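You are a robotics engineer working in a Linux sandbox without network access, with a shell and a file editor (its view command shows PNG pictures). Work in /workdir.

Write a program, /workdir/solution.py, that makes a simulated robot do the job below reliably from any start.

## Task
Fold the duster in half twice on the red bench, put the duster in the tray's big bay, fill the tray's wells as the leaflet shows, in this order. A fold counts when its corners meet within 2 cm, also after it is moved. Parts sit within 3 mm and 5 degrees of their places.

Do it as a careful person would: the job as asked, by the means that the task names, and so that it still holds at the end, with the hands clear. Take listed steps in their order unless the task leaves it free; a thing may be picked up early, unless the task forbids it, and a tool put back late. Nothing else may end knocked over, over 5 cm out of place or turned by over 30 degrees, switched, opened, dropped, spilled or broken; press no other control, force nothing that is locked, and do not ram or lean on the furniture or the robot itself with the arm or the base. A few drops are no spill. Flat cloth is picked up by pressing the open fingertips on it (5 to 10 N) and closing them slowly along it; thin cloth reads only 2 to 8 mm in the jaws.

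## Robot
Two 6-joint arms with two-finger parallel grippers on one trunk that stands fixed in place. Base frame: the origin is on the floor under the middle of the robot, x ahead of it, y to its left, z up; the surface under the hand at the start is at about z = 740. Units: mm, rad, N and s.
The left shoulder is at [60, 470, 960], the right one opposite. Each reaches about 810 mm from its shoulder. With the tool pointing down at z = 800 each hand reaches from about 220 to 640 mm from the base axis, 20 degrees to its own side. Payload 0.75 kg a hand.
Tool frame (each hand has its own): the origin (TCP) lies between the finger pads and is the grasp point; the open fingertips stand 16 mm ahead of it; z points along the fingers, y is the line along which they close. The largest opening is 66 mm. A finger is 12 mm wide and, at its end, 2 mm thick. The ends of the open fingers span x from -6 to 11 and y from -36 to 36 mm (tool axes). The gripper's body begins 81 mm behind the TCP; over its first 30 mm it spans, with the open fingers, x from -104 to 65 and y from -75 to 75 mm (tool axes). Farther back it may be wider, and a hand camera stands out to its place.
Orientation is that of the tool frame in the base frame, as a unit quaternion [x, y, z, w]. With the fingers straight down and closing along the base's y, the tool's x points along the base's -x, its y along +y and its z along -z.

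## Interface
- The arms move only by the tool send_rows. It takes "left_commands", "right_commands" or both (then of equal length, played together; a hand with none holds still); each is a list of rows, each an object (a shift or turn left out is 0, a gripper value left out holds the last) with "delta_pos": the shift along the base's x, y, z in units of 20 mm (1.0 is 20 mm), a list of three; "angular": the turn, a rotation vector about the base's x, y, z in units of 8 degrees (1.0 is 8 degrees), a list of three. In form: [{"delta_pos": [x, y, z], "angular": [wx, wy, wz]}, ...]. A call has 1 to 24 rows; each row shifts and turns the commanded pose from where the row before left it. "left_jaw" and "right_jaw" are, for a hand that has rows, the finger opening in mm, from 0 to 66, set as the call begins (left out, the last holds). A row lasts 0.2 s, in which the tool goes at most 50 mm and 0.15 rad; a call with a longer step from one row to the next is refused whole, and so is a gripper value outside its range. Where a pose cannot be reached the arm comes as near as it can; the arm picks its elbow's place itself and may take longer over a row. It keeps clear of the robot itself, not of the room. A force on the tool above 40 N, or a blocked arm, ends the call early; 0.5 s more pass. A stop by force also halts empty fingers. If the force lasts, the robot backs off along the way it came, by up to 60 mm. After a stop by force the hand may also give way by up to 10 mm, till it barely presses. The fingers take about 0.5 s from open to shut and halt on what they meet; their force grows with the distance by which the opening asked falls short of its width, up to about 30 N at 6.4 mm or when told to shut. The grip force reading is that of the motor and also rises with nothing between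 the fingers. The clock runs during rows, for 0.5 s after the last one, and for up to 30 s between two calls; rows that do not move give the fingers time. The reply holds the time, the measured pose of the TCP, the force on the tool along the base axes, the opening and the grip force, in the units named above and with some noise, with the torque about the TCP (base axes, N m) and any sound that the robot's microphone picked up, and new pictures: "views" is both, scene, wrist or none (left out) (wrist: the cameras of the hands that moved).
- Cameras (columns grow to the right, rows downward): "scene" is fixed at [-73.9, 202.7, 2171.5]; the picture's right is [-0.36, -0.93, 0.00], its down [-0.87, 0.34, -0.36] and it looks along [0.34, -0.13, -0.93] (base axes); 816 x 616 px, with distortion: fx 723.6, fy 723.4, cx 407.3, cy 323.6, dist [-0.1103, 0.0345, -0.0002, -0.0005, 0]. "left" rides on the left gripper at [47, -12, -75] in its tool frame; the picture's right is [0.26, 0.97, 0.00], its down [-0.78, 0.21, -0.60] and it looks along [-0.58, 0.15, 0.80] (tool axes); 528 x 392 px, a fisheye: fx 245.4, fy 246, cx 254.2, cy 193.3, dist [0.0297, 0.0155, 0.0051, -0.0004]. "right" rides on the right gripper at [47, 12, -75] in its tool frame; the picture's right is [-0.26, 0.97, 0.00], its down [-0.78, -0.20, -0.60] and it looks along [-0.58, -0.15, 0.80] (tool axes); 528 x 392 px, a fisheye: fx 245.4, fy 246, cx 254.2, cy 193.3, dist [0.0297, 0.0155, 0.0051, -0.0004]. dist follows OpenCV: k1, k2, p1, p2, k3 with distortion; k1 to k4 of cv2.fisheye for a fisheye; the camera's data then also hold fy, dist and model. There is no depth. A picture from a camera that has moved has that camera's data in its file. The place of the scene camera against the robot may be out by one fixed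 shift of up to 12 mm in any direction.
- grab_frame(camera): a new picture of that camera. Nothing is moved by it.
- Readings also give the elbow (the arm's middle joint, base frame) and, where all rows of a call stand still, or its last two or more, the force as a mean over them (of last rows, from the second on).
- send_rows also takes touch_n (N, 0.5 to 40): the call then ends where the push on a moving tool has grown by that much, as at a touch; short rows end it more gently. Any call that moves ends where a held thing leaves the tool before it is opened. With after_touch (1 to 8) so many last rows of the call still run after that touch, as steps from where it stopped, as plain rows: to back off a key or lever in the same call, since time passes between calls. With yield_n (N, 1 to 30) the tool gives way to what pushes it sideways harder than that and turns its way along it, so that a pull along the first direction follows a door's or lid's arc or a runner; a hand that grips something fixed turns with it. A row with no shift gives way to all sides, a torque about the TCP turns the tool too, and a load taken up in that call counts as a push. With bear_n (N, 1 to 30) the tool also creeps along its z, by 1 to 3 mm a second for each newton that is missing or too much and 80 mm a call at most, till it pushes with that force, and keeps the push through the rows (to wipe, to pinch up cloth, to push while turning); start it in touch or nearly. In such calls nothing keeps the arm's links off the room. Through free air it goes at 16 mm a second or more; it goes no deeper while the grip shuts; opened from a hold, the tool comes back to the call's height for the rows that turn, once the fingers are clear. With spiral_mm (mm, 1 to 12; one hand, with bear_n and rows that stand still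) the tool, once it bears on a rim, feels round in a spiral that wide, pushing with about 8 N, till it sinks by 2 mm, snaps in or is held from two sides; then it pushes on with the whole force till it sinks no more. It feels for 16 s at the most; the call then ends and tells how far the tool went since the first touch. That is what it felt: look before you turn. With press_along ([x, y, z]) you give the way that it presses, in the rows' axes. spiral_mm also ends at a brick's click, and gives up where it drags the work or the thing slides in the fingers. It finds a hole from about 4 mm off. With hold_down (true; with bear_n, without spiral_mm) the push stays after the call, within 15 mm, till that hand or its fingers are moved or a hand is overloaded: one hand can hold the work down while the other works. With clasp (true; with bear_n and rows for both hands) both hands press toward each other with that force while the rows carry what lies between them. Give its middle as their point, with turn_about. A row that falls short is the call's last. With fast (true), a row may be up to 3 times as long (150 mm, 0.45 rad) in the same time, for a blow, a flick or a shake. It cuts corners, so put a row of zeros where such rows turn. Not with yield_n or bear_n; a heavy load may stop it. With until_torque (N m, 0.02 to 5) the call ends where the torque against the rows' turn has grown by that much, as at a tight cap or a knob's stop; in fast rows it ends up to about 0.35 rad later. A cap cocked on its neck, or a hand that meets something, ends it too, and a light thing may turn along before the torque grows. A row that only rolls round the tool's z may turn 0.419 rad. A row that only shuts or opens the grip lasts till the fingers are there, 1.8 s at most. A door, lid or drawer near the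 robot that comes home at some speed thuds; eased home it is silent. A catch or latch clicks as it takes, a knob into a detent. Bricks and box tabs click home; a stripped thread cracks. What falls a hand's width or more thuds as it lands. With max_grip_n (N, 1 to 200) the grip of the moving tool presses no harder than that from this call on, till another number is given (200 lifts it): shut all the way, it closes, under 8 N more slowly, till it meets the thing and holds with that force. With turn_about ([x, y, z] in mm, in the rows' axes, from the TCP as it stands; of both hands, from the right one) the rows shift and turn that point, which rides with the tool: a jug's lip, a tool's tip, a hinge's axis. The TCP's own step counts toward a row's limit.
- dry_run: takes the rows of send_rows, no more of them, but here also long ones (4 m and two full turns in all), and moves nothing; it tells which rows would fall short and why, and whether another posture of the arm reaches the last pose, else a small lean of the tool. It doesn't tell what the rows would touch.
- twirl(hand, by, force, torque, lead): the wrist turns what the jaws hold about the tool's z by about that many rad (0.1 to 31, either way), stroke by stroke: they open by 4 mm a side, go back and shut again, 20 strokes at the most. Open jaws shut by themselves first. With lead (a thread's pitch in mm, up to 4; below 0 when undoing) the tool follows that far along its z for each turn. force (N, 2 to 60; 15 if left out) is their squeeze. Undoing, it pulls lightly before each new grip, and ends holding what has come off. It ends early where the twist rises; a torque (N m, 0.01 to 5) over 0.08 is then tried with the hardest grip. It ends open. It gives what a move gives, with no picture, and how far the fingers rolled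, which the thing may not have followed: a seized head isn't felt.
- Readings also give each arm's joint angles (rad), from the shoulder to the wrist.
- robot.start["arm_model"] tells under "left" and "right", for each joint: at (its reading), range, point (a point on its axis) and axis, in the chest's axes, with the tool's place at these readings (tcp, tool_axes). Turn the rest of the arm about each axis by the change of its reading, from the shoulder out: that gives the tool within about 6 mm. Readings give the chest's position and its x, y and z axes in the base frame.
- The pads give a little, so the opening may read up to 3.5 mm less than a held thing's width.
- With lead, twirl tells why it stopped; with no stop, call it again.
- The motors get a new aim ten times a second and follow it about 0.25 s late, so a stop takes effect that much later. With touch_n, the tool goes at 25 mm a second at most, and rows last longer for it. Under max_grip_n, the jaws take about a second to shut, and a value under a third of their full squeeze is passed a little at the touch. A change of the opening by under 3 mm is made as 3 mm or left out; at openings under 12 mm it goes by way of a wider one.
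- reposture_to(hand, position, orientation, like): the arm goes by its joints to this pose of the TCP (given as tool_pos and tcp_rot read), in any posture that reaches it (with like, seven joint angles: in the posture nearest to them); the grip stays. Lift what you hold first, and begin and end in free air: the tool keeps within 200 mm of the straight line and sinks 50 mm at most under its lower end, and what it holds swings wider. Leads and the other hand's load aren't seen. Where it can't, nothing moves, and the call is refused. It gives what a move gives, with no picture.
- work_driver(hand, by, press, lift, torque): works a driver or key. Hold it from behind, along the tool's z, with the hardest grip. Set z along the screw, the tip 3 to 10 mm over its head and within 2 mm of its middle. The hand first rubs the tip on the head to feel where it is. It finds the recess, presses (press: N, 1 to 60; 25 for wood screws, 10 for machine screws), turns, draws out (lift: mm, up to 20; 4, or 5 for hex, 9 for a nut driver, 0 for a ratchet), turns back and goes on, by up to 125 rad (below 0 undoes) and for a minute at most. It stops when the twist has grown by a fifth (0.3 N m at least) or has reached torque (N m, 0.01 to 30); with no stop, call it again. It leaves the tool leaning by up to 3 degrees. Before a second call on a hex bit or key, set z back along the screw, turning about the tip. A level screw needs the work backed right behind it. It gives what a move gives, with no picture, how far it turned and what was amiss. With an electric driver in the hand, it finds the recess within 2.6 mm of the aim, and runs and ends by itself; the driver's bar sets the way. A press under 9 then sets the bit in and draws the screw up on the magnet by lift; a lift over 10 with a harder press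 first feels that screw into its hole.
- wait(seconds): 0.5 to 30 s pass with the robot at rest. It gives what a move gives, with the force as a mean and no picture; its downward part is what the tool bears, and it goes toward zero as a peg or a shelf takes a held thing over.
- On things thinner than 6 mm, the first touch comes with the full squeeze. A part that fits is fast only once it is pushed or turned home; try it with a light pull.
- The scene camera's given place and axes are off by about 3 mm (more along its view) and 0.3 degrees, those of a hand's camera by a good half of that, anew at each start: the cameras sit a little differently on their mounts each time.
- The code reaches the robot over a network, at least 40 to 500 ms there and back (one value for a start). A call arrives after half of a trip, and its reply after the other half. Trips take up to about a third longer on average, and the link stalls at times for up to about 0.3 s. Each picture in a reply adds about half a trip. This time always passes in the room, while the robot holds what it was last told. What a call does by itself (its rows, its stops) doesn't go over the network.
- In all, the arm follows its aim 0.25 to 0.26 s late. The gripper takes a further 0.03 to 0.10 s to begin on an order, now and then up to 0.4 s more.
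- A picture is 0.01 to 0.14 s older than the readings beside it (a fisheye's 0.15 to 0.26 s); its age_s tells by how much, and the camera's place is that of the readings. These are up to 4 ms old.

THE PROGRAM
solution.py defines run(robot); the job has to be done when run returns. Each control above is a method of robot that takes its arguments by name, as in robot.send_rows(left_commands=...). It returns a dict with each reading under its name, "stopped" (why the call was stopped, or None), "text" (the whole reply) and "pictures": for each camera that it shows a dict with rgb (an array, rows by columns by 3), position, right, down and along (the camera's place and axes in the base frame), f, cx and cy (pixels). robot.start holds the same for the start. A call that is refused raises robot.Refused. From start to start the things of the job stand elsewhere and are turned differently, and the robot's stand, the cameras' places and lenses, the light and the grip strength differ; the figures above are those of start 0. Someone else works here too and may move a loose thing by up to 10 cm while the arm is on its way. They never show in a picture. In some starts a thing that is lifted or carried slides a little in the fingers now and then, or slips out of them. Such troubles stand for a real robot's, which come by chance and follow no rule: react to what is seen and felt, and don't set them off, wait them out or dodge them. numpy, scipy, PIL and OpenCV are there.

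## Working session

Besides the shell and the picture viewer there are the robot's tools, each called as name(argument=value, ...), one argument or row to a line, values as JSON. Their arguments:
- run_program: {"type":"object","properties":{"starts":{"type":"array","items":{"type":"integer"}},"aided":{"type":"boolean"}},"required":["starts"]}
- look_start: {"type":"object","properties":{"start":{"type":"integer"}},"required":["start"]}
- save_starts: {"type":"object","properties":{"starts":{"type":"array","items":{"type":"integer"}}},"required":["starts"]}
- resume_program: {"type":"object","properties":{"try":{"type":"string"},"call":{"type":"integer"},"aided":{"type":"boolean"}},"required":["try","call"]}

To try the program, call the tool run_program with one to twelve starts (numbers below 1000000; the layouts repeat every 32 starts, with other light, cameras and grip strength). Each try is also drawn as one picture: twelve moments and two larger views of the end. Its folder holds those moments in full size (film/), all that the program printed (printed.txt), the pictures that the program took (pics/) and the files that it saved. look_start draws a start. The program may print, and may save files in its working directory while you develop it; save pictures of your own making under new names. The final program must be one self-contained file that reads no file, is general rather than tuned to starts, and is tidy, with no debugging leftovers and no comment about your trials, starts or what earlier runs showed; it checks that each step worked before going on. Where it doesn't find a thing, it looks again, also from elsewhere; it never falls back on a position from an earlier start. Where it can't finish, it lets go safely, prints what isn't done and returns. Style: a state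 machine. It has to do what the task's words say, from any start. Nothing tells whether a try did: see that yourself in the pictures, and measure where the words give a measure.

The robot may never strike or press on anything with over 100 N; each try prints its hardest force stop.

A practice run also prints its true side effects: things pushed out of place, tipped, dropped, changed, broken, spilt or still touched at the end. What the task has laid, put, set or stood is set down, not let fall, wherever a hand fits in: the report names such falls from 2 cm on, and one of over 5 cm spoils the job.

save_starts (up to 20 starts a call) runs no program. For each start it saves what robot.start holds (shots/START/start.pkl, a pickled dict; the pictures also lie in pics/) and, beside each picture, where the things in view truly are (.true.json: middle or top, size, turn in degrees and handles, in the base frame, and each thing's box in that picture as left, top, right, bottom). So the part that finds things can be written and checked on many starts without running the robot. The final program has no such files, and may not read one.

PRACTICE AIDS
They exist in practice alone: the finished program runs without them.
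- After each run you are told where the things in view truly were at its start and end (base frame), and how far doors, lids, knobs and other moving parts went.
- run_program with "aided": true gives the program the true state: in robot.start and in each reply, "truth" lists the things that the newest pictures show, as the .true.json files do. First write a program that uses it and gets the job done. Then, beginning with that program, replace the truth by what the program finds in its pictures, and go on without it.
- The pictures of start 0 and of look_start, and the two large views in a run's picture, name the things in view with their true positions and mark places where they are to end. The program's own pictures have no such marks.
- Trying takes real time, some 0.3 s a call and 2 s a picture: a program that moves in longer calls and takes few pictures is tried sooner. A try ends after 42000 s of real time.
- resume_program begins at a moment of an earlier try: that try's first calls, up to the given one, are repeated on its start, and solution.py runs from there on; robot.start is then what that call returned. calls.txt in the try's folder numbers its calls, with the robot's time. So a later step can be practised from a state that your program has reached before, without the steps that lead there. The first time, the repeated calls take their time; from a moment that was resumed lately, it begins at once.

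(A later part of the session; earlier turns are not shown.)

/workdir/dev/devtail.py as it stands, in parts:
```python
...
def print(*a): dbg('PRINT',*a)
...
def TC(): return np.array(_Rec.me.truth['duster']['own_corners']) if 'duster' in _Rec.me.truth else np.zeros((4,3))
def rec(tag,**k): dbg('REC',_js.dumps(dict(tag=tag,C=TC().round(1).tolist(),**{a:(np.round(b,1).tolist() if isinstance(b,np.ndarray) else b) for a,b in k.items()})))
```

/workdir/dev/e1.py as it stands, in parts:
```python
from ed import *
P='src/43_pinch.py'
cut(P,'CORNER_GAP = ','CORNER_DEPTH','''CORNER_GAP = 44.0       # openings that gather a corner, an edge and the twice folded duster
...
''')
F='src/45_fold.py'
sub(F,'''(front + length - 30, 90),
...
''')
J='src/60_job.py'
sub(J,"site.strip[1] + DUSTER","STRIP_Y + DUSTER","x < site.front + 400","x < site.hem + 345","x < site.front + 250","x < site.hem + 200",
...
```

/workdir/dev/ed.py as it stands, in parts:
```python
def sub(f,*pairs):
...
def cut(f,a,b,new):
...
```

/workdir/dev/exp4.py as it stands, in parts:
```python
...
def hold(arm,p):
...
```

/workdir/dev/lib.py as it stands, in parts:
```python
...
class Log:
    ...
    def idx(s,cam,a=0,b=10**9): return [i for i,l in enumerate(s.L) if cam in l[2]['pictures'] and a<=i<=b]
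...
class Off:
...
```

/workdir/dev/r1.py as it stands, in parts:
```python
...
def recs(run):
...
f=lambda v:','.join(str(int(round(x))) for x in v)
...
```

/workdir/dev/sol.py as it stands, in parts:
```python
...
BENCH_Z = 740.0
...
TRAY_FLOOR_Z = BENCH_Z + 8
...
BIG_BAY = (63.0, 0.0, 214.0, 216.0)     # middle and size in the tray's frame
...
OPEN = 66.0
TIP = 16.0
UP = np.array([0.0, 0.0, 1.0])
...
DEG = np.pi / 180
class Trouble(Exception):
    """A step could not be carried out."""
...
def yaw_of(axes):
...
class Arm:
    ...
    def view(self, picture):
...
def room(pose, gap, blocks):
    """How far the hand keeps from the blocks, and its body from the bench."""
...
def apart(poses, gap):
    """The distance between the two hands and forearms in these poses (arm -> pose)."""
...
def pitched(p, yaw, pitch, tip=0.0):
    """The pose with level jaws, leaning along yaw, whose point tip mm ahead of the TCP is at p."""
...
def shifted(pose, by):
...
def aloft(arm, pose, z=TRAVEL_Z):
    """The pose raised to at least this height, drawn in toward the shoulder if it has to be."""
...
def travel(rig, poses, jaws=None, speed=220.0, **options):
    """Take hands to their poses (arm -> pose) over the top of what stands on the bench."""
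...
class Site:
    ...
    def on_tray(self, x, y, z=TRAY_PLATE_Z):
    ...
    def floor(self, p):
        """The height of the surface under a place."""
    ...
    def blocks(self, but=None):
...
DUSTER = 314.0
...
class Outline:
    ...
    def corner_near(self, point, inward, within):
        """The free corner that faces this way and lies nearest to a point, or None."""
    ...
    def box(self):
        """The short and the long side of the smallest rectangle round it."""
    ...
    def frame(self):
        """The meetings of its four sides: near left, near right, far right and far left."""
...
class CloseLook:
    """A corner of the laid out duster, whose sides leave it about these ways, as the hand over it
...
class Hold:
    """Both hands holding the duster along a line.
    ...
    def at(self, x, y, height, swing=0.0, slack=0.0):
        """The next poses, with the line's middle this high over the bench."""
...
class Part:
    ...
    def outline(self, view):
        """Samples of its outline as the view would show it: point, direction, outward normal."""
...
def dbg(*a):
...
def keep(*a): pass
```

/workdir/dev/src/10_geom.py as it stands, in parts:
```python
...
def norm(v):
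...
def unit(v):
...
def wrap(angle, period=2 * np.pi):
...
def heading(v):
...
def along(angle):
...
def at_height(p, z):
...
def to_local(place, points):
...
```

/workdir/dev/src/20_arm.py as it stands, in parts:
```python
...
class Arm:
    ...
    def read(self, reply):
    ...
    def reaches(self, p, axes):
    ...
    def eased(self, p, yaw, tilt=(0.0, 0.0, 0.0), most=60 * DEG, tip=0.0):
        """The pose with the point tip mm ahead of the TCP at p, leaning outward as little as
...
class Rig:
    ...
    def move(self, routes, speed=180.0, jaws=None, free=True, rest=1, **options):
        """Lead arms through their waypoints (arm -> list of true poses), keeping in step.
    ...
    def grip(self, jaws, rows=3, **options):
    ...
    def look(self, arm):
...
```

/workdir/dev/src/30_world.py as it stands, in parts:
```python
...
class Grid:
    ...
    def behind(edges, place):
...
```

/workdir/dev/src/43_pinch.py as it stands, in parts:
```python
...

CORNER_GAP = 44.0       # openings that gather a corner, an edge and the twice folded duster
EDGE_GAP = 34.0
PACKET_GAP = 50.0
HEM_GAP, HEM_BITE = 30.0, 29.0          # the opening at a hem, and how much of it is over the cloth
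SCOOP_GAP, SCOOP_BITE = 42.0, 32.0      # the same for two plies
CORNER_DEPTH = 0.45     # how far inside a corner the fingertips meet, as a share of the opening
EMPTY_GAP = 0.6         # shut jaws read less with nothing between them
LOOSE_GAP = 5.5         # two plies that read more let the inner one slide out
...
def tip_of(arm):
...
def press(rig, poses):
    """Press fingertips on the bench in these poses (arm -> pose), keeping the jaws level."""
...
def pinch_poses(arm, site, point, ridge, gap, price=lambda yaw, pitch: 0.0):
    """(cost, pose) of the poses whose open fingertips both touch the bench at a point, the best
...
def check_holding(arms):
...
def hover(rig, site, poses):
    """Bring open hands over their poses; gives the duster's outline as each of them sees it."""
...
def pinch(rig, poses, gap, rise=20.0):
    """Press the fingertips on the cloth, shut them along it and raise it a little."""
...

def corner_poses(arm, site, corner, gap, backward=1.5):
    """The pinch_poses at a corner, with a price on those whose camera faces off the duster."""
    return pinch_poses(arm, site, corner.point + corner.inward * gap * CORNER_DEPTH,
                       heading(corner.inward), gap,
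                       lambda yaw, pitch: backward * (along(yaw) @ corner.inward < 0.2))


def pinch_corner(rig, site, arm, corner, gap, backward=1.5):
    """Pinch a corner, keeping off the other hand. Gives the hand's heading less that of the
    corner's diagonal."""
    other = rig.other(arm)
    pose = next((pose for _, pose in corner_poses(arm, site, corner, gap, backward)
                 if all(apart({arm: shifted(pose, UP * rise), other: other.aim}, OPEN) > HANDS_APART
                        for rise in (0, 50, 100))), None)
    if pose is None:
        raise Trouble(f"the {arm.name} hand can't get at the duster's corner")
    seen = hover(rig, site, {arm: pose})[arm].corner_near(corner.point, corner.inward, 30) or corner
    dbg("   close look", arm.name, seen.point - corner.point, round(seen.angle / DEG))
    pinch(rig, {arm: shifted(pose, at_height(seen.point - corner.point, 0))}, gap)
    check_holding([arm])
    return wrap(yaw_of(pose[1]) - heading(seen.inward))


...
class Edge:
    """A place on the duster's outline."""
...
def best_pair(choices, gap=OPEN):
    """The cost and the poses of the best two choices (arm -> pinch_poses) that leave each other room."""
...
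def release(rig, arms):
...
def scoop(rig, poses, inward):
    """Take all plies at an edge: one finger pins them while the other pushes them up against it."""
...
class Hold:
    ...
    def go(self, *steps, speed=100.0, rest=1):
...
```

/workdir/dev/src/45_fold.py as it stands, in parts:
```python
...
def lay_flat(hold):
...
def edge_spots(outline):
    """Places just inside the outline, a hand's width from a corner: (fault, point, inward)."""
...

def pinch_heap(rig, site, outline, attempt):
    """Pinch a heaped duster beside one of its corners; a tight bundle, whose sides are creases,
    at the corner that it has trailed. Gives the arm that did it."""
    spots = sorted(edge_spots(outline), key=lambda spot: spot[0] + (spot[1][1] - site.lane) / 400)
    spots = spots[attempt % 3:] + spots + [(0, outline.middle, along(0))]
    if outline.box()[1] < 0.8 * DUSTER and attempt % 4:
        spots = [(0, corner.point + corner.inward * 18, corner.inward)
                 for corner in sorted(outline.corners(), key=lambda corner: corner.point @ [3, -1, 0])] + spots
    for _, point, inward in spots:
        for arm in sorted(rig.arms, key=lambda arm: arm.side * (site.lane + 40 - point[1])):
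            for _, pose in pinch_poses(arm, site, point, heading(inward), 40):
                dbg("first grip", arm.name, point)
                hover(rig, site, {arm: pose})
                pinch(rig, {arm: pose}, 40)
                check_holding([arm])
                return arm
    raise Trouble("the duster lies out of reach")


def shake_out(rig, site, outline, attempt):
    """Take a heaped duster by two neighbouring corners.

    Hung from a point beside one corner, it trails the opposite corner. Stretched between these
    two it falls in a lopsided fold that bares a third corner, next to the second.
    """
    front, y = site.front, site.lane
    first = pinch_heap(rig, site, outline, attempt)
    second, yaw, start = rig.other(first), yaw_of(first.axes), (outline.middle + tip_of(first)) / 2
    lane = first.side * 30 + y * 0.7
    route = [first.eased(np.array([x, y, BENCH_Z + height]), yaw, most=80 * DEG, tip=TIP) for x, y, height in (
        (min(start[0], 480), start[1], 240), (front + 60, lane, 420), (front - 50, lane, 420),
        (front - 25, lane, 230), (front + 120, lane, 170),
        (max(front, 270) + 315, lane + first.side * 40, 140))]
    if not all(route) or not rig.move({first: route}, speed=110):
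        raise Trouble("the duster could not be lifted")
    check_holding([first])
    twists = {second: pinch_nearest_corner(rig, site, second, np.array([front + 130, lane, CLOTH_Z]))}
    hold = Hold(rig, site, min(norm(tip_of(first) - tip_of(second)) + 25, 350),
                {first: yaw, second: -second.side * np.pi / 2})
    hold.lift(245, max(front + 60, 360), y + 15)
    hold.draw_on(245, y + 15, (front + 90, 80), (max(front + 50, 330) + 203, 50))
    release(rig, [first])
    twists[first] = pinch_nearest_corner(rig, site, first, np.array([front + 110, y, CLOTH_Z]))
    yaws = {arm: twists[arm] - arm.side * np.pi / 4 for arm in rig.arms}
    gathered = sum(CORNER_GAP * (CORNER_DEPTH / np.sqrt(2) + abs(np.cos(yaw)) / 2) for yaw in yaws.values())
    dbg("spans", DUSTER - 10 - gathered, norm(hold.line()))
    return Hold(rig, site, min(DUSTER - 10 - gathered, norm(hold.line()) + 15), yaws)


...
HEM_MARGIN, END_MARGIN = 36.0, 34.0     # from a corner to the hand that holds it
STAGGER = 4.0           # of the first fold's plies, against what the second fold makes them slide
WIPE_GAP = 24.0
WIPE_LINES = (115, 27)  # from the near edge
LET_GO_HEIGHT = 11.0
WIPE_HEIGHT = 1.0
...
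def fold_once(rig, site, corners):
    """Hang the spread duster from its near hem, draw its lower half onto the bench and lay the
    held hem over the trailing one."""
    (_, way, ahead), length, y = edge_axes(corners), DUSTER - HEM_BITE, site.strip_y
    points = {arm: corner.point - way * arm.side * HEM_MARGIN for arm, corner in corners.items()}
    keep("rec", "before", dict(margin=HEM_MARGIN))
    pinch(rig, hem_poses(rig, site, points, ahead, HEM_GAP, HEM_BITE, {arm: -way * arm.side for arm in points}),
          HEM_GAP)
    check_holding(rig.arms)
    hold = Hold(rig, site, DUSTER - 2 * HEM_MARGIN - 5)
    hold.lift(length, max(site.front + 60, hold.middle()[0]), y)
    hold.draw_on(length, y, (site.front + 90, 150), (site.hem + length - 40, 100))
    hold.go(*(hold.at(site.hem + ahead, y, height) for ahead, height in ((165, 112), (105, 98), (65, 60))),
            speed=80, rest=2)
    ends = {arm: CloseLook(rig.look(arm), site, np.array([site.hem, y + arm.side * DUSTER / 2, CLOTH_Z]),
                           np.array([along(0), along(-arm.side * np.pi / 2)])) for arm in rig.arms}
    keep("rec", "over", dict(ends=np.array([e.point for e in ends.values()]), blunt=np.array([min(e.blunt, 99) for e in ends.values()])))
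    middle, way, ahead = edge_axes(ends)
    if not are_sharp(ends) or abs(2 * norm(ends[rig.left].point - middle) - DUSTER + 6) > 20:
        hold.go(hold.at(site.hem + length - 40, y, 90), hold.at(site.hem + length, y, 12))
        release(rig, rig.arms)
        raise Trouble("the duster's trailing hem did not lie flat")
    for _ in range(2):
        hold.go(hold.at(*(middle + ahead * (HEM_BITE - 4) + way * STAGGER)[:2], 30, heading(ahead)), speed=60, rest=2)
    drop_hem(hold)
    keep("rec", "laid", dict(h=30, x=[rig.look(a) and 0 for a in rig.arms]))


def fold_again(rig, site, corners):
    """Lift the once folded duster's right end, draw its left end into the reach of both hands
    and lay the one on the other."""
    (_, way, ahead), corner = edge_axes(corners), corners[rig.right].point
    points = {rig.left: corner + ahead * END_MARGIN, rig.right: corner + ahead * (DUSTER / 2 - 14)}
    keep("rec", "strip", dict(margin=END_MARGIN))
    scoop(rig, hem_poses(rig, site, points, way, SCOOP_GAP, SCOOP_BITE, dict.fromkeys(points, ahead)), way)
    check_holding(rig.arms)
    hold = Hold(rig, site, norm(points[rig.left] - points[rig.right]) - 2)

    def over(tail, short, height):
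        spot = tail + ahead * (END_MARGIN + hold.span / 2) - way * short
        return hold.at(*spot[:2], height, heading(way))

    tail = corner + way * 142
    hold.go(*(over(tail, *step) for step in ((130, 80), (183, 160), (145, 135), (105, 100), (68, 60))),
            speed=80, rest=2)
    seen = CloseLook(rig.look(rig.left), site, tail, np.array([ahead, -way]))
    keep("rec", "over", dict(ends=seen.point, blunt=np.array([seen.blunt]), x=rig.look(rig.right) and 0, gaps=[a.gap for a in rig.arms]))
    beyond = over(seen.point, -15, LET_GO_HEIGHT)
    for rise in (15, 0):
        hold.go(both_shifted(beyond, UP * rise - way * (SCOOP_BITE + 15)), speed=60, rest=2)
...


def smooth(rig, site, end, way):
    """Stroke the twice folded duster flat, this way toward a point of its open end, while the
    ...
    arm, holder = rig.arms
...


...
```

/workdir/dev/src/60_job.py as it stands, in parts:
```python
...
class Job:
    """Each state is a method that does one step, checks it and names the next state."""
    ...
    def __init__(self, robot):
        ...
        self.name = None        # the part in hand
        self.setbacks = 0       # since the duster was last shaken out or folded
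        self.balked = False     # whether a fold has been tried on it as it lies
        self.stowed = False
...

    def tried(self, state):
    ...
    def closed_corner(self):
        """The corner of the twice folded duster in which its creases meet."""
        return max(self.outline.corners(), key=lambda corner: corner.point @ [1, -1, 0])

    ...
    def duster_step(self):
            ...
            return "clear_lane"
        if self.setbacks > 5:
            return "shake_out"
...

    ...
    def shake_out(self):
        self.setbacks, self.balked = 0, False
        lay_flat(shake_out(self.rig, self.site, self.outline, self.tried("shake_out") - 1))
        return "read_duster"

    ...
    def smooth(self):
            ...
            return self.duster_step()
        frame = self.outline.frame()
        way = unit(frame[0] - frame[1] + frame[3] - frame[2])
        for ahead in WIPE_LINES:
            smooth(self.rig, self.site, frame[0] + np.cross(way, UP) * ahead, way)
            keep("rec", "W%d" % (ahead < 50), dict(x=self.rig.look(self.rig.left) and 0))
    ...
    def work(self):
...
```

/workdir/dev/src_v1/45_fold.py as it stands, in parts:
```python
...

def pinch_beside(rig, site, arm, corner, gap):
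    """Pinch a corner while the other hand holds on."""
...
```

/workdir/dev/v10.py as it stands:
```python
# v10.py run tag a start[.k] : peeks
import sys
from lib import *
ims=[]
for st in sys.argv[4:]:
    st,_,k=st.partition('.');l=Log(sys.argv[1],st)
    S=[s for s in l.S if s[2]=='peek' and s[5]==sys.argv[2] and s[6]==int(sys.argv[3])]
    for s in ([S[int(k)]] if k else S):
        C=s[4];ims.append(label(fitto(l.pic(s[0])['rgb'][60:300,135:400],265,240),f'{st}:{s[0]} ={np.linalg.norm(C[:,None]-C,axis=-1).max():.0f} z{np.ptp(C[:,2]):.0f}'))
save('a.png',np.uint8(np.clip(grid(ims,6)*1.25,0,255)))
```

```bash
cd /workdir/dev; python3 r14.py 055; python3 v11.py 055 down2:l,down2:r,laid:l,W1:l 105.0 109.0 106.1 111.0
```

```text
100:400 seenerr 0,-1 Amove -1,-1 0,26 tipz 18,23 CD@tip -38,6,8 -9,2,-6 -> -6,0,6 4,0,17
100:674 seenerr -5,4 Amove 1,2 0,46 tipz 15,11 CD@tip -38,9,21 -22,-6,-7 -> -20,16,0 7,6,25
102:466 seenerr 3,14 Amove -5,0 2,50 tipz 14,22 CD@tip -27,-4,3 -8,1,7 -> 11,20,4 14,16,6
103:280 seenerr 4,7 Amove 2,4 3,44 tipz 18,16 CD@tip -37,-2,-8 -19,0,-8 -> -7,6,5 12,-5,16
103:609 seenerr 2,4 Amove 0,5 2,49 tipz 11,18 CD@tip -26,9,16 -16,3,-5 -> 19,28,0 -3,8,10
104:568 seenerr 2,10 Amove -2,5 0,26 tipz 17,18 CD@tip -33,4,8 -12,-1,8 -> 7,16,7 19,21,9
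105:263 seenerr -6,1 Amove -2,2 -1,38 tipz 19,17 CD@tip -37,5,14 -21,-5,-7 -> 4,24,7 12,18,11
105:477 seenerr -6,9 Amove -5,1 -1,44 tipz 18,23 CD@tip -34,-4,11 -16,-12,-7 -> 2,1,7 2,-7,12
106:244 seenerr -2,5 Amove 3,9 4,43 tipz 17,20 CD@tip -33,14,0 -27,10,-5 -> 5,16,12 6,9,15
106:443 seenerr 1,7 Amove -5,5 1,16 tipz 16,14 CD@tip -24,-5,2 -33,-10,-4 -> 3,5,11 -1,3,11
106:736 seenerr 4,11 Amove 0,9 4,34 tipz 15,20 CD@tip -19,7,14 -27,0,-2 -> 9,-6,7 9,-4,16
107:302 seenerr 2,4 Amove 0,0 -2,36 tipz 16,20 CD@tip -44,12,10 -26,-11,-2 -> -9,1,2 10,4,11
107:559 seenerr 3,4 Amove 1,-2 4,50 tipz 11,20 CD@tip -33,-3,6 -27,-7,-4 -> 1,-3,13 2,-9,16
107:725 seenerr -3,6 Amove -2,4 -1,0 tipz 16,18 CD@tip -36,-4,18 -24,-20,6 -> -3,4,2 3,3,18
108:390 seenerr -3,3 Amove -1,1 -1,40 tipz 19,14 CD@tip -35,1,13 -11,-8,-12 -> 6,23,5 16,7,20
109:330 seenerr -9,-3 Amove 0,0 1,49 tipz 20,12 CD@tip -24,6,27 -17,6,18 -> -5,23,2 -1,21,3
109:515 seenerr -8,3 Amove 0,3 2,40 tipz 17,12 CD@tip -30,14,26 -11,6,11 -> -10,3,-1 0,-1,10
110:293 seenerr -3,2 Amove 0,1 3,49 tipz 17,11 CD@tip -22,-3,6 -20,-11,-3 -> -9,5,7 5,0,18
110:696 seenerr 0,5 Amove -1,19 5,41 tipz 18,16 CD@tip -6,2,37 -14,6,20 -> 1,9,0 -1,-13,19
111:264 seenerr -1,-3 Amove 0,0 0,1 tipz 19,19 CD@tip -23,-1,11 -34,-7,8 -> 3,4,9 -5,2,8
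111:486 seenerr 7,5 Amove 0,2 3,40 tipz 17,14 CD@tip -27,1,-3 -27,2,6 -> 14,-11,16 5,-6,11
111:732 seenerr 10,11 Amove 0,4 -3,37 tipz 19,17 CD@tip -36,2,20 -19,-9,-5 -> 16,6,4 20,0,21
seenA seenD moveA moveD B-A C-D |AD| |BC|
[ -0.2  -2.2  -1.2   2.8  -4.    1.    0.    0.    6.    0.    2.   -5.   10.    3.  310.1 298.3]
[ 3.2  2.3  3.2  4.   2.7  1.7  4.2  0.9  5.5  5.6  6.1 10.1  6.4  7.3  4.7  8.4]
```

View /workdir/tmp/a.png

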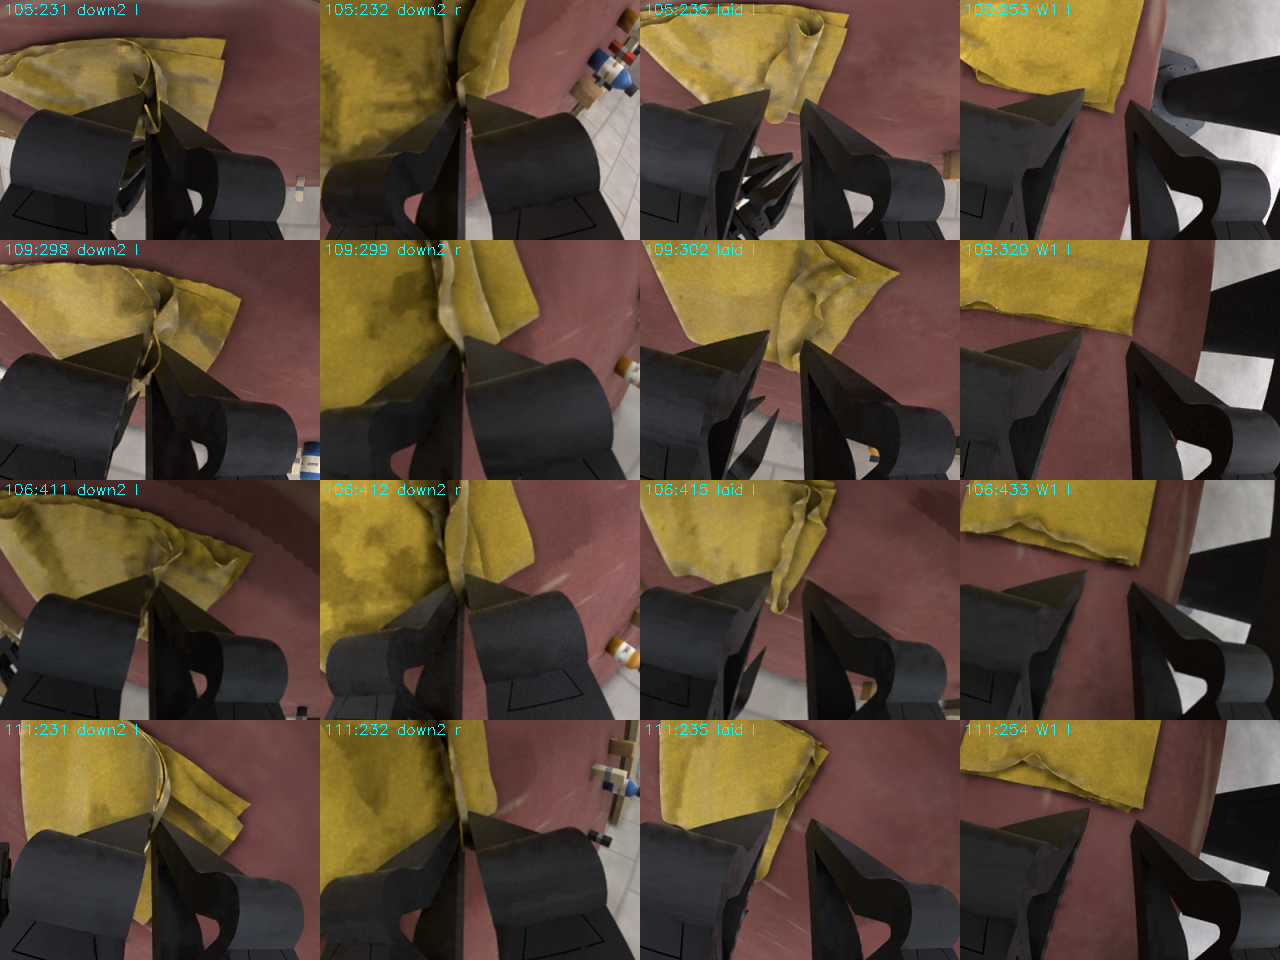

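```bash
cd /workdir/dev; python3 v10.py 055 X 0 100 102 103 104 105 106 107 108 109 110 111
```

```text
(no output)
```

View /workdir/tmp/a.png

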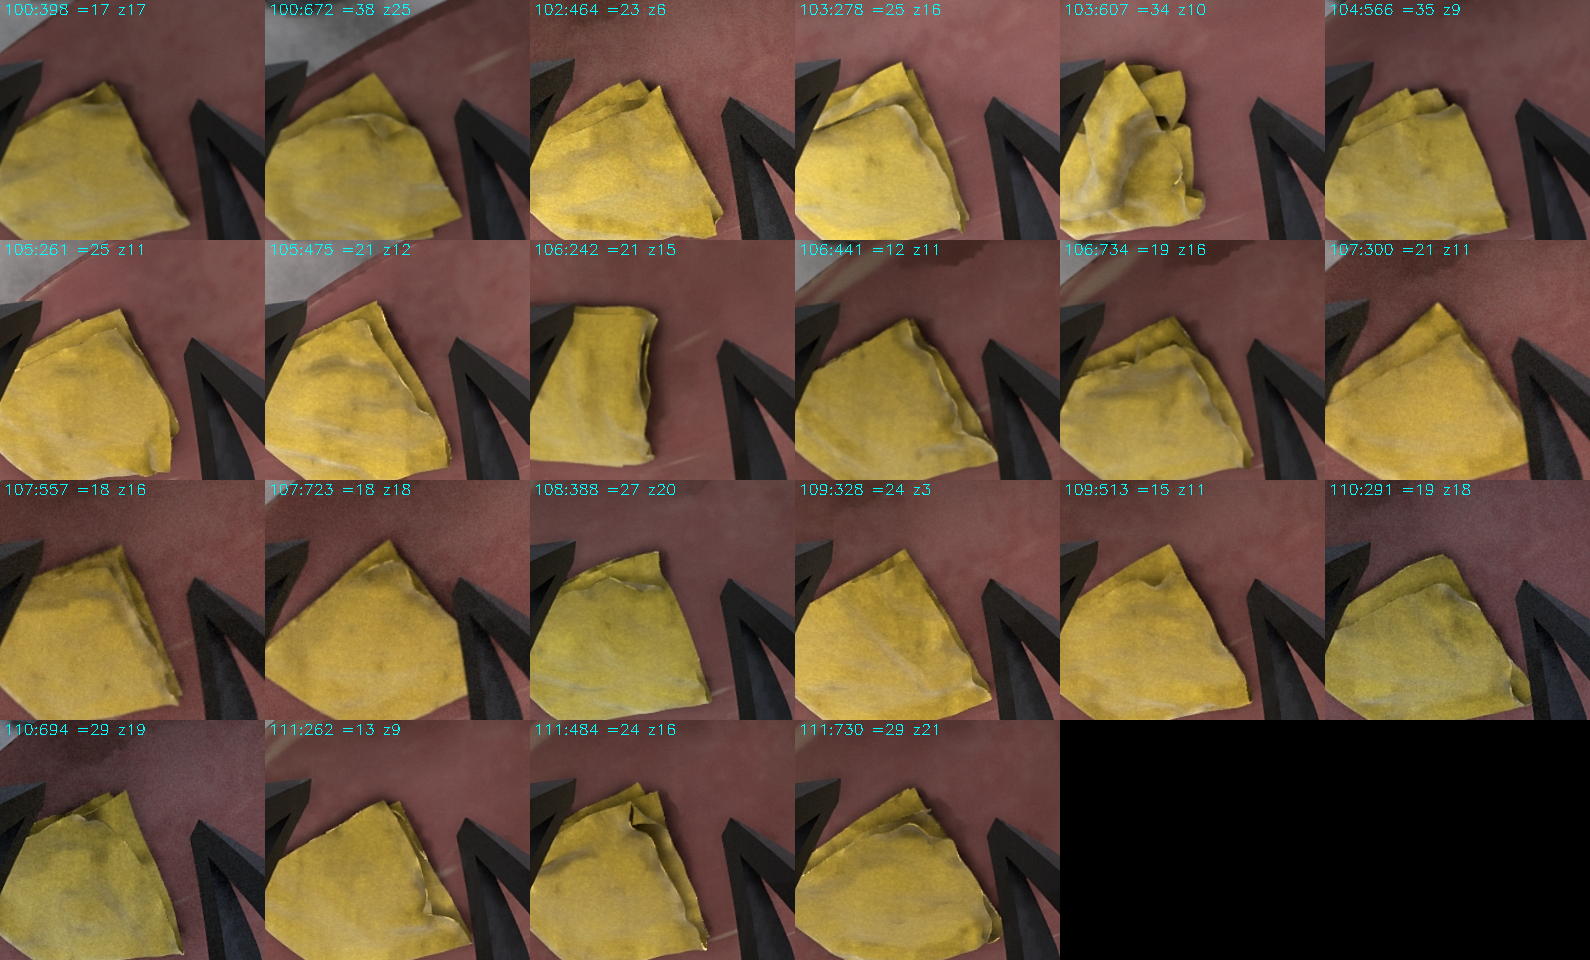

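```bash
cd /workdir/dev; sed -n 49,80p lib.py; cat > t12.py <<'E'
import sys
from lib import *
from r1 import recs,f
import sol
from sol import *
R=list(recs(sys.argv[1]));offs={}
for r in R:
    C=r['C'];t=r['tag']
    if t=='before':
        near=np.argsort(C[:,0])[:2];near=near[np.argsort(-C[near,1])]
        far=sorted([i for i in range(4) if i not in near],key=lambda i:-C[i,1]);o=[far[0],near[0],near[1],far[1]]
    if t=='over' and 'gaps' in r: e=np.array(r['ends'])
    if t=='down2':
        O=offs.setdefault(r['s'],None) or Off(sys.argv[1],r['s']);offs[r['s']]=O
        i=O.l.idx('left',0,r['i'])[-1];v=O.view(i);C=C[o]
        k=CloseLook(v,O.site,e,np.array([[1.,0,0],[0,-1,0]]))
        print(r['s'],r['i'],'first',f((e-C[0])[:2]),'second',f((k.point-C[0])[:2]),round(k.blunt),'B',f(C[1]-C[0]),'Az',round(C[0,2]-740),[(round(yaw_of(a.axes)/DEG),f(a.axes[:2,2]*57)) for a in O.rig.arms])
E
./build.sh; python3 t12.py 055
```

```text
class Log:
    def __init__(s,n,st=None):
        s.dir=rundir(n,st);s.ch={};s.L,s.S=pickle.load(open(s.dir+'/log.pkl','rb'))
    def reply(s,i):
        r=dict(s.L[i][2]);r['pictures']={k:{**p,'rgb':cv2.imdecode(s.raw(p['rgb']),1)} for k,p in r['pictures'].items()};return r
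    def raw(s,k):
        if not isinstance(k,int): return k
        if k//40 not in s.ch: s.ch[k//40]=pickle.load(open(s.dir+'/pics%d.pkl'%(k//40),'rb'))
        return s.ch[k//40][k%40]
    def pic(s,i,cam=None):
        P=s.reply(i)['pictures'];return P[cam] if cam else next(iter(P.values()))
    def idx(s,cam,a=0,b=10**9): return [i for i,l in enumerate(s.L) if cam in l[2]['pictures'] and a<=i<=b]
def fitto(im,w,h): return cv2.resize(im,(w,h),interpolation=cv2.INTER_AREA if w<im.shape[1] else cv2.INTER_CUBIC)
class Off:
    "offline rig with the calibration of a run"
    def __init__(s,n,st,cal=None):
        import sol,types
        s.l=l=Log(n,st);c=[x for x in (Log(cal,st) if cal else l).S if x[2]=='calib'][-1][3:]
        s.rig=g=sol.Rig(types.SimpleNamespace(start=l.reply(0)))
        g.scene_error=np.array(c[2])
        for a,e in zip(g.arms,c[3:]): a.error=np.array(e)
        s.site=sol.Site(np.array(c[0]),np.array(c[1]))
    def at(s,i):
        while 'left_tool_pos' not in s.l.L[i][2]: i-=1
        for a in s.rig.arms: a.read(s.l.L[i][2]);a.resync()
    def view(s,i):
        s.at(i);c,p=next(iter(s.l.reply(i)['pictures'].items()))
        return s.rig.scene_view(p) if c=='scene' else getattr(s.rig,c).view(p)
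100 368 first 1,-1 second 0,-3 2 B 1,-2,2 Az 1 [(-3, '37,-3'), (-2, '14,33')]
100 643 first 2,-1 second -1,-2 1 B 9,3,13 Az 1 [(1, '33,-9'), (-12, '14,29')]
102 435 first 12,20 second 2,17 3 B 3,13,4 Az 1 [(-1, '34,-7'), (-7, '13,32')]
103 248 first 0,4 second 9,9 7 B -1,5,2 Az 9 [(-11, '36,-7'), (-6, '14,33')]
103 578 first 0,-2 second 1,3 2 B -3,2,0 Az 1 [(-8, '32,-12'), (-1, '8,27')]
104 537 first 4,1 second 3,3 3 B -1,-7,-3 Az 6 [(-5, '32,-5'), (1, '6,32')]
105 232 first 1,-1 second -2,1 1 B 11,2,2 Az 1 [(-14, '37,-10'), (23, '16,37')]
105 446 first 4,1 second -2,1 1 B 13,-12,1 Az 1 [(6, '36,-9'), (7, '17,36')]
106 213 first 0,-5 second 3,1 1 B 7,-2,1 Az 4 [(-42, '31,-12'), (8, '11,31')]
106 412 first 7,-1 second 1,1 2 B 4,-6,2 Az 1 [(4, '29,-8'), (0, '2,25')]
106 705 first 4,-1 second 5,3 4 B 0,-6,1 Az 10 [(-14, '25,-15'), (-13, '-3,30')]
107 271 first 7,6 second 4,2 7 B 7,6,3 Az 5 [(2, '33,-4'), (-9, '11,33')]
107 528 first 3,2 second 4,0 -1 B 0,-7,20 Az 1 [(0, '31,-11'), (-7, '9,26')]
107 694 first 6,2 second 2,1 1 B 13,3,4 Az 2 [(8, '30,-9'), (-25, '10,32')]
108 359 first 1,0 second 1,0 3 B 4,-2,3 Az 6 [(-4, '33,-9'), (-5, '9,31')]
109 299 first -5,-2 second -4,-2 3 B 5,0,8 Az 1 [(-1, '33,-8'), (2, '5,27')]
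109 483 first -3,-4 second 0,-3 1 B 9,-6,5 Az 7 [(-8, '30,-10'), (-9, '10,34')]
110 262 first 0,0 second 0,1 6 B 7,3,0 Az 1 [(6, '34,-9'), (5, '12,37')]
110 664 first 2,-16 second 1,2 1 B 2,-2,6 Az 2 [(-39, '26,-14'), (6, '4,25')]
111 232 first 4,0 second 5,0 5 B 13,5,0 Az 2 [(12, '13,-20'), (6, '3,38')]
111 455 first 9,3 second 5,1 2 B 6,1,11 Az 1 [(4, '30,-14'), (6, '3,32')]
111 701 first 14,10 second 13,7 8 B 7,6,0 Az 9 [(4, '35,-7'), (-7, '13,33')]
```

```bash
cd /workdir/dev; cp -r src src_v9; cat > e2.py <<'E'
from ed import *
F='src/45_fold.py'
cut(F,'def pinch_heap','def shake_out','''def pinch_heap(rig, site, outline, attempt):
    """Pinch a heaped duster beside one of its corners; a tight bundle, whose sides are creases,
    by its top ply. Gives the arm that did it."""
    if outline.box()[1] < 0.8 * DUSTER and attempt % 4 < 3:
        corners = sorted(outline.corners(), key=lambda corner: corner.point @ [3, -1, 0])
        spots = [(0, corner.point + corner.inward * 55, corner.inward) for corner in corners]
        gap, skipped = 30 + 6 * (attempt % 4), attempt // 4
    else:
        spots = sorted(edge_spots(outline), key=lambda spot: spot[0] + (spot[1][1] - site.lane) / 400)
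        gap, skipped = 40, attempt % 3
    for _, point, inward in spots[skipped:] + spots + [(0, outline.middle, along(0))]:
        for arm in sorted(rig.arms, key=lambda arm: arm.side * (site.lane + 40 - point[1])):
            for _, pose in pinch_poses(arm, site, point, heading(inward), gap):
                dbg("first grip", arm.name, point, gap)
                hover(rig, site, {arm: pose})
                pinch(rig, {arm: pose}, gap)
                check_holding([arm])
                return arm
    raise Trouble("the duster lies out of reach")


''')
sub(F,'''STAGGER = 4.0           # of the first fold's plies, against what the second fold makes them slide
''','''STAGGER = 4.0           # of the first fold's plies, against what the second fold makes them slide
SKEW = 2 * DEG          # of the held hem, against the way it falls from the leaning hands
''','30, heading(ahead)), speed=60','30, heading(ahead) + SKEW),\n                speed=60')
cut(F,'    beyond = over(seen.point, -15','def smooth','''    hold.go(over(seen.point, SCOOP_BITE, LET_GO_HEIGHT + 15), speed=60, rest=2)
    again = CloseLook(rig.look(rig.left), site, seen.point, seen.ways)
    keep("rec", "again", dict(ends=again.point, blunt=np.array([again.blunt])))
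    tail = again.point if again.blunt < seen.blunt + 4 else seen.point
    for rise in (15, 0):
        hold.go(over(tail, SCOOP_BITE, LET_GO_HEIGHT + rise), speed=60, rest=2)
    keep("rec", "down2", dict(tips=np.array([tip_of(a) for a in rig.arms])))
    unfurl(hold, way, ahead)
    keep("rec", "laid", dict(h=LET_GO_HEIGHT, x=rig.look(rig.left) and 0))


def unfurl(hold, way, ahead):
    """Open one hand after the other and push out what it had gathered, while the other pins the duster."""
    rig, down = hold.rig, hold.last
    left, right = rig.arms

    def push_out(arm):
        end = shifted(down[arm], way * (SCOOP_BITE + 12))
        rig.move({arm: [down[arm]]}, jaws={arm: 18}, rest=4)
        rig.move({arm: [end, aloft(arm, shifted(end, UP * 35), 0)]}, speed=50)

    press(rig, {left: shifted(down[left], UP * (6 - LET_GO_HEIGHT))})
    push_out(right)
    pins = (shifted(down[right], UP * (3 - LET_GO_HEIGHT) - way * 100 - ahead * near) for near in (100, 70, 40, 0))
    pin = next((pose for pose in pins if right.reaches(*pose) and room(pose, 0, hold.site.blocks()) > 5
                and apart({left: down[left], right: shifted(pose, UP * 35)}, 18) > 10), None)
    dbg("   pin", pin and pin[0] - down[right][0])
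    if pin:
        rig.move({right: [shifted(down[right], UP * 35 - way * 100), shifted(pin, UP * 35)]}, jaws={right: 0})
        press(rig, {right: pin})
    push_out(left)
    rig.move({right: [aloft(right, shifted(right.aim, UP * 50), 0)]}, speed=80)


''')
cut(F,'def smooth',None,'''def smooth(rig, site, end, way, length, gap, height):
    """Stroke the twice folded duster flat, this way toward a point of its open end, while the
    right hand pins it this length behind."""
    def leaning_back(angle):
        return lambda yaw, pitch: abs(pitch * (along(yaw) @ way) + angle) - 0.3 * np.sign(angle) * along(yaw) @ way + 0.3

    arm, holder = rig.arms
    stroke, back = way * 88, heading(-way)
    _, poses = best_pair({
        arm: [(cost, pose) for cost, pose in pinch_poses(arm, site, end - way * 68, back, gap, leaning_back(28 * DEG))
              if room(shifted(pose, stroke), gap, site.blocks()) > 5],
        holder: pinch_poses(holder, site, end - way * length, back, 14, leaning_back(-21 * DEG))}, gap)
    if not poses:
        raise Trouble("the hands have no room to smooth the duster")
    travel(rig, {arm: shifted(poses[arm], UP * 45 + way * 40), holder: shifted(poses[holder], UP * 30)},
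           jaws={arm: gap, holder: 14})
    press(rig, {holder: shifted(poses[holder], UP * 2)})
    rig.move({arm: [shifted(poses[arm], UP * 24)]})
    rig.move({arm: [shifted(poses[arm], step + UP * height) for step in (0, stroke, stroke + UP * 55)]}, speed=50)
    dbg("   smoothed", [(round(yaw_of(p[1]) / DEG), (p[1][:2, 2] * 57).round()) for p in poses.values()])
    rig.move({holder: [shifted(poses[holder], UP * 50)]}, speed=80)


def stow(rig, site, corner):
    """Scoop up the folded duster's closed corner and draw it over the tray's rim into the big bay."""
    arm, way, ridge = rig.right, along(site.tray[2] - np.pi / 4), heading(corner.inward) + np.pi / 2
    choices = pinch_poses(arm, site, corner.point + corner.inward * (STOW_BITE - SCOOP_GAP / 2), ridge, SCOOP_GAP,
                          lambda yaw, pitch: 8 * abs(wrap(yaw - ridge, np.pi)))
    if not choices:
        raise Trouble("the right hand can't get at the folded duster")
    pose = choices[0][1]
    seen = hover(rig, site, {arm: pose})[arm].corner_near(corner.point, corner.inward, 30) or corner
    scoop(rig, {arm: shifted(pose, at_height(seen.point - corner.point, 0))}, corner.inward)
    check_holding([arm])
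    keep("rec", "Xs", dict(v=1, g=arm.gap))
    yaw = heading(-way) + wrap(yaw_of(pose[1]) - heading(corner.inward))
    end = site.on_tray(*BIG_BAY[:2], TRAY_FLOOR_Z) + way * (110 - STOW_BITE)
    route = [arm.eased(end - way * back + UP * height, yaw, tip=TIP)
             for back, height in ((280, 55), (200, 62), (120, 62), (50, 45), (0, 14))
             if back < max((end - tip_of(arm)) @ way - 20, 60)]
    if not route[-1] or not rig.move({arm: list(filter(None, route))}, speed=60):
        raise Trouble("the duster could not be drawn into the tray")
    check_holding([arm])
    release(rig, [arm])
''')
sub('src/43_pinch.py','''CORNER_GAP = 44.0       # openings that gather a corner, an edge and the twice folded duster
EDGE_GAP = 34.0
PACKET_GAP = 50.0
''','''CORNER_GAP, EDGE_GAP = 44.0, 34.0       # openings that gather a corner and an edge
''','''# the same for two plies
''','''# the same for two plies
STOW_BITE = 28.0
''','def corner_poses(arm, site, corner, gap, backward=1.5)','def corner_poses(arm, site, corner, gap)','backward * (along','1.5 * (along','corner, gap, backward=1.5)','corner, gap)','corner, gap, backward)','corner, gap)')
J='src/60_job.py'
sub(J,'''        return max(self.outline.corners(), key=lambda corner: corner.point @ [1, -1, 0])''','''        frame = self.outline.frame()
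        return Edge(max(self.outline.corners(), key=lambda corner: corner.point @ [1, -1, 0]).point,
                    unit(frame[0] - frame[2]))''',
'* ahead, way)','* ahead, way, 139, WIPE_GAP, WIPE_HEIGHT)','self.setbacks > 5','self.setbacks > 3',
'''        self.setbacks, self.balked = 0, False
        lay_flat(shake_out(self.rig, self.site, self.outline, self.tried("shake_out") - 1))''','''        self.setbacks, self.balked, self.shakes = 0, False, self.shakes + 1
        lay_flat(shake_out(self.rig, self.site, self.outline, self.shakes - 1))''',
'''        self.setbacks = 0
        return "check_strip"''','''        self.setbacks = self.shakes = 0
        return "check_strip"''',
'''        self.balked = False     #''','''        self.shakes = 0         # since it was last folded
        self.balked = False     #''')
E
python3 e2.py
cat > exp33.py <<'E'

def peek(g,site,arm,o,tag,**k):
    F=o.frame();z=site.floor(o.middle)
    p=arm.eased(at_height(F[0],z)+UP*36,-45*DEG,tip=TIP,most=20*DEG)
    if p and room(p,OPEN,site.blocks())>5: 
        (g.move({arm:[p]},rest=3,jaws={arm:OPEN}) if norm(arm.p-p[0])<90 else travel(g,{arm:p},jaws={arm:OPEN}));g.look(arm);keep('peek',F,TC(),tag,0)
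    rec(tag,F=F,box=np.array(o.box()),**k)
_un=unfurl
def unfurl(hold,way,ahead):
    global UV
    UV=int(RNG.choice(2))
    if UV: return _un(hold,way,ahead)
    hold.rig.grip(dict.fromkeys(hold.last, 24), rows=5)
    hold.rig.move({arm: [aloft(arm, shifted(pose, UP * 45), 0)] for arm, pose in hold.last.items()}, speed=60)
class Job3(Job):
    STATES={k:(100,v[1]) for k,v in Job.STATES.items()}
    def smooth(s):
        rec('F2',u=UV)
        return Job.smooth(s)
    def over(s): return s.rig.robot.tt>1150
    def stow(s):
        g=s.rig
        if s.site.floor(s.outline.middle)==BENCH_Z:
            peek(g,s.site,g.left,s.outline,'X')
            F=s.outline.frame();h=int(RNG.choice([6,1]));gap=int(RNG.choice([0,12]))
            try: smooth(g,s.site,F[0],unit(F[0]-F[2]),185,gap,h)
            except Trouble as t: print(t)
            travel(g,{g.right:g.right.rest});peek(g,s.site,g.left,s.outline,'Y',h=h,gap=gap);travel(g,{g.left:g.left.rest})
        if max(s.outline.box())>174 or RNG.random()<.4: return 'done' if s.over() else 'shake_out'
        return Job.stow(s)
    def check_bay(s):
        r=Job.check_bay(s);s.stowed=False
        if s.site.floor(s.outline.middle)>BENCH_Z: peek(s.rig,s.site,s.rig.right,s.outline,'near',mid=to_local(s.site.tray,s.outline.middle));travel(s.rig,{s.rig.right:s.rig.right.rest})
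        return 'done' if s.over() else 'shake_out'
    def read_duster(s): return 'done' if s.rig.robot.tt>1350 else Job.read_duster(s)
def run(robot):
    global RNG
    RNG=np.random.default_rng(int(abs(robot.start['left_tool_pos'][0])*1000+robot.start['right_tool_pos'][2]*10))
    Job3(robot).work()
E
./build.sh exp33.py; cat t9.py
```

```text
import os,sys;os.chdir('/workdir/tmp');sys.path[:0]=['/workdir/dev','/workdir']
import solution as S,types,numpy as np
sys.modules['sol']=S
from q3 import setup
from solution import *
def fake(g):
    def send(rows,jaws=None,**k):
        for a in rows:
            p,ax,q=a.as_read(*a.aim);a.read_pose=p,ax;a.joints=q;a.p,a.axes=a.aim;a.force=np.zeros(3)
        for a,x in (jaws or {}).items(): a.gap=max(x,2)
        return True
    g.send=send
import builtins
S.dbg=lambda *a:builtins.print(*a) if 'scoop' in a[0] else 0;S.rec=lambda *a,**k:0;S.press=lambda *a:0;S.keep=lambda *a:builtins.print('peek',a[-1]);S.TC=lambda:0
S.hover=lambda rig,site,P:{a:types.SimpleNamespace(corner_near=lambda *a:None,crossing=lambda *a:None) for a in P}
for st in (22,9,0):
    g,site,d,T=setup(st);fake(g);g.look=lambda a:0
    x=site.hem;F=np.array([[x,105,742],[x,-55,742],[x+160,-55,742],[x+160,105,742.]])
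    for v in (1,3): S.stow(g,site,Corner(F[2],1.57,unit(F[[1,3]]-F[2]),0),v,F)
    S.peek(g,site,g.left,types.SimpleNamespace(frame=lambda:F,middle=F.mean(0),box=lambda:[0,0]),'X')
    F=F-F.mean(0)+site.on_tray(63,0,754);S.peek(g,site,g.right,types.SimpleNamespace(frame=lambda:F,middle=F.mean(0),box=lambda:[0,0]),'X')
```

```bash
cd /workdir/dev; python3 - <<'E'
s=open('t9.py').read()
s=s[:s.index("    for v in (1,3)")].replace("'scoop' in a[0]","('smoothed' in a[0] or 'pin' in a[0])")+'''    w=along(np.pi/2);ah=along(0);y=site.strip_y-15;F[:,1]+=y-105
    for a,t in zip(g.arms,(34,143)): a.aim=a.p,a.axes=pitched([x+t,y-32,800],0,0,TIP)
    h=Hold(g,site,107);h.last={a:a.aim for a in g.arms};h.at(x+88,y-32,11,np.pi/2)
    for a in g.arms: g.move({a:[h.last[a]]})
    S._un(h,w,ah)
    for l in (115,27): S.smooth(g,site,F[0]+ah*l,w,139,24,1)
    S.smooth(g,site,F[0],unit(F[0]-F[2]),185,12,1)
    S.stow(g,site,Edge(F[2],unit(F[0]-F[2])))
'''
open('t9.py','w').write(s.replace("builtins.print('peek',a[-1])","0"))
E
python3 t9.py
```

```text
   pin [-100. -100.   -8.]
   smoothed [(90, array([ -0., -27.])), (-90, array([-0., 20.]))]
   smoothed [(90, array([ -0., -27.])), (-90, array([-0., 20.]))]
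   smoothed [(111, array([  7., -19.])), (-45, array([-14.,  14.]))]
   pin [-100. -100.   -8.]
   smoothed [(102, array([  6., -26.])), (-90, array([-0., 20.]))]
   smoothed [(90, array([ -0., -27.])), (-90, array([-0., 20.]))]
   smoothed [(135, array([ 14., -14.])), (-57, array([-8., 12.]))]
   pin [-100. -100.   -8.]
   smoothed [(90, array([ -0., -27.])), (-90, array([-0., 20.]))]
   smoothed [(90, array([ -0., -27.])), (-90, array([-0., 20.]))]
   smoothed [(111, array([  7., -19.])), (-45, array([-14.,  14.]))]
```

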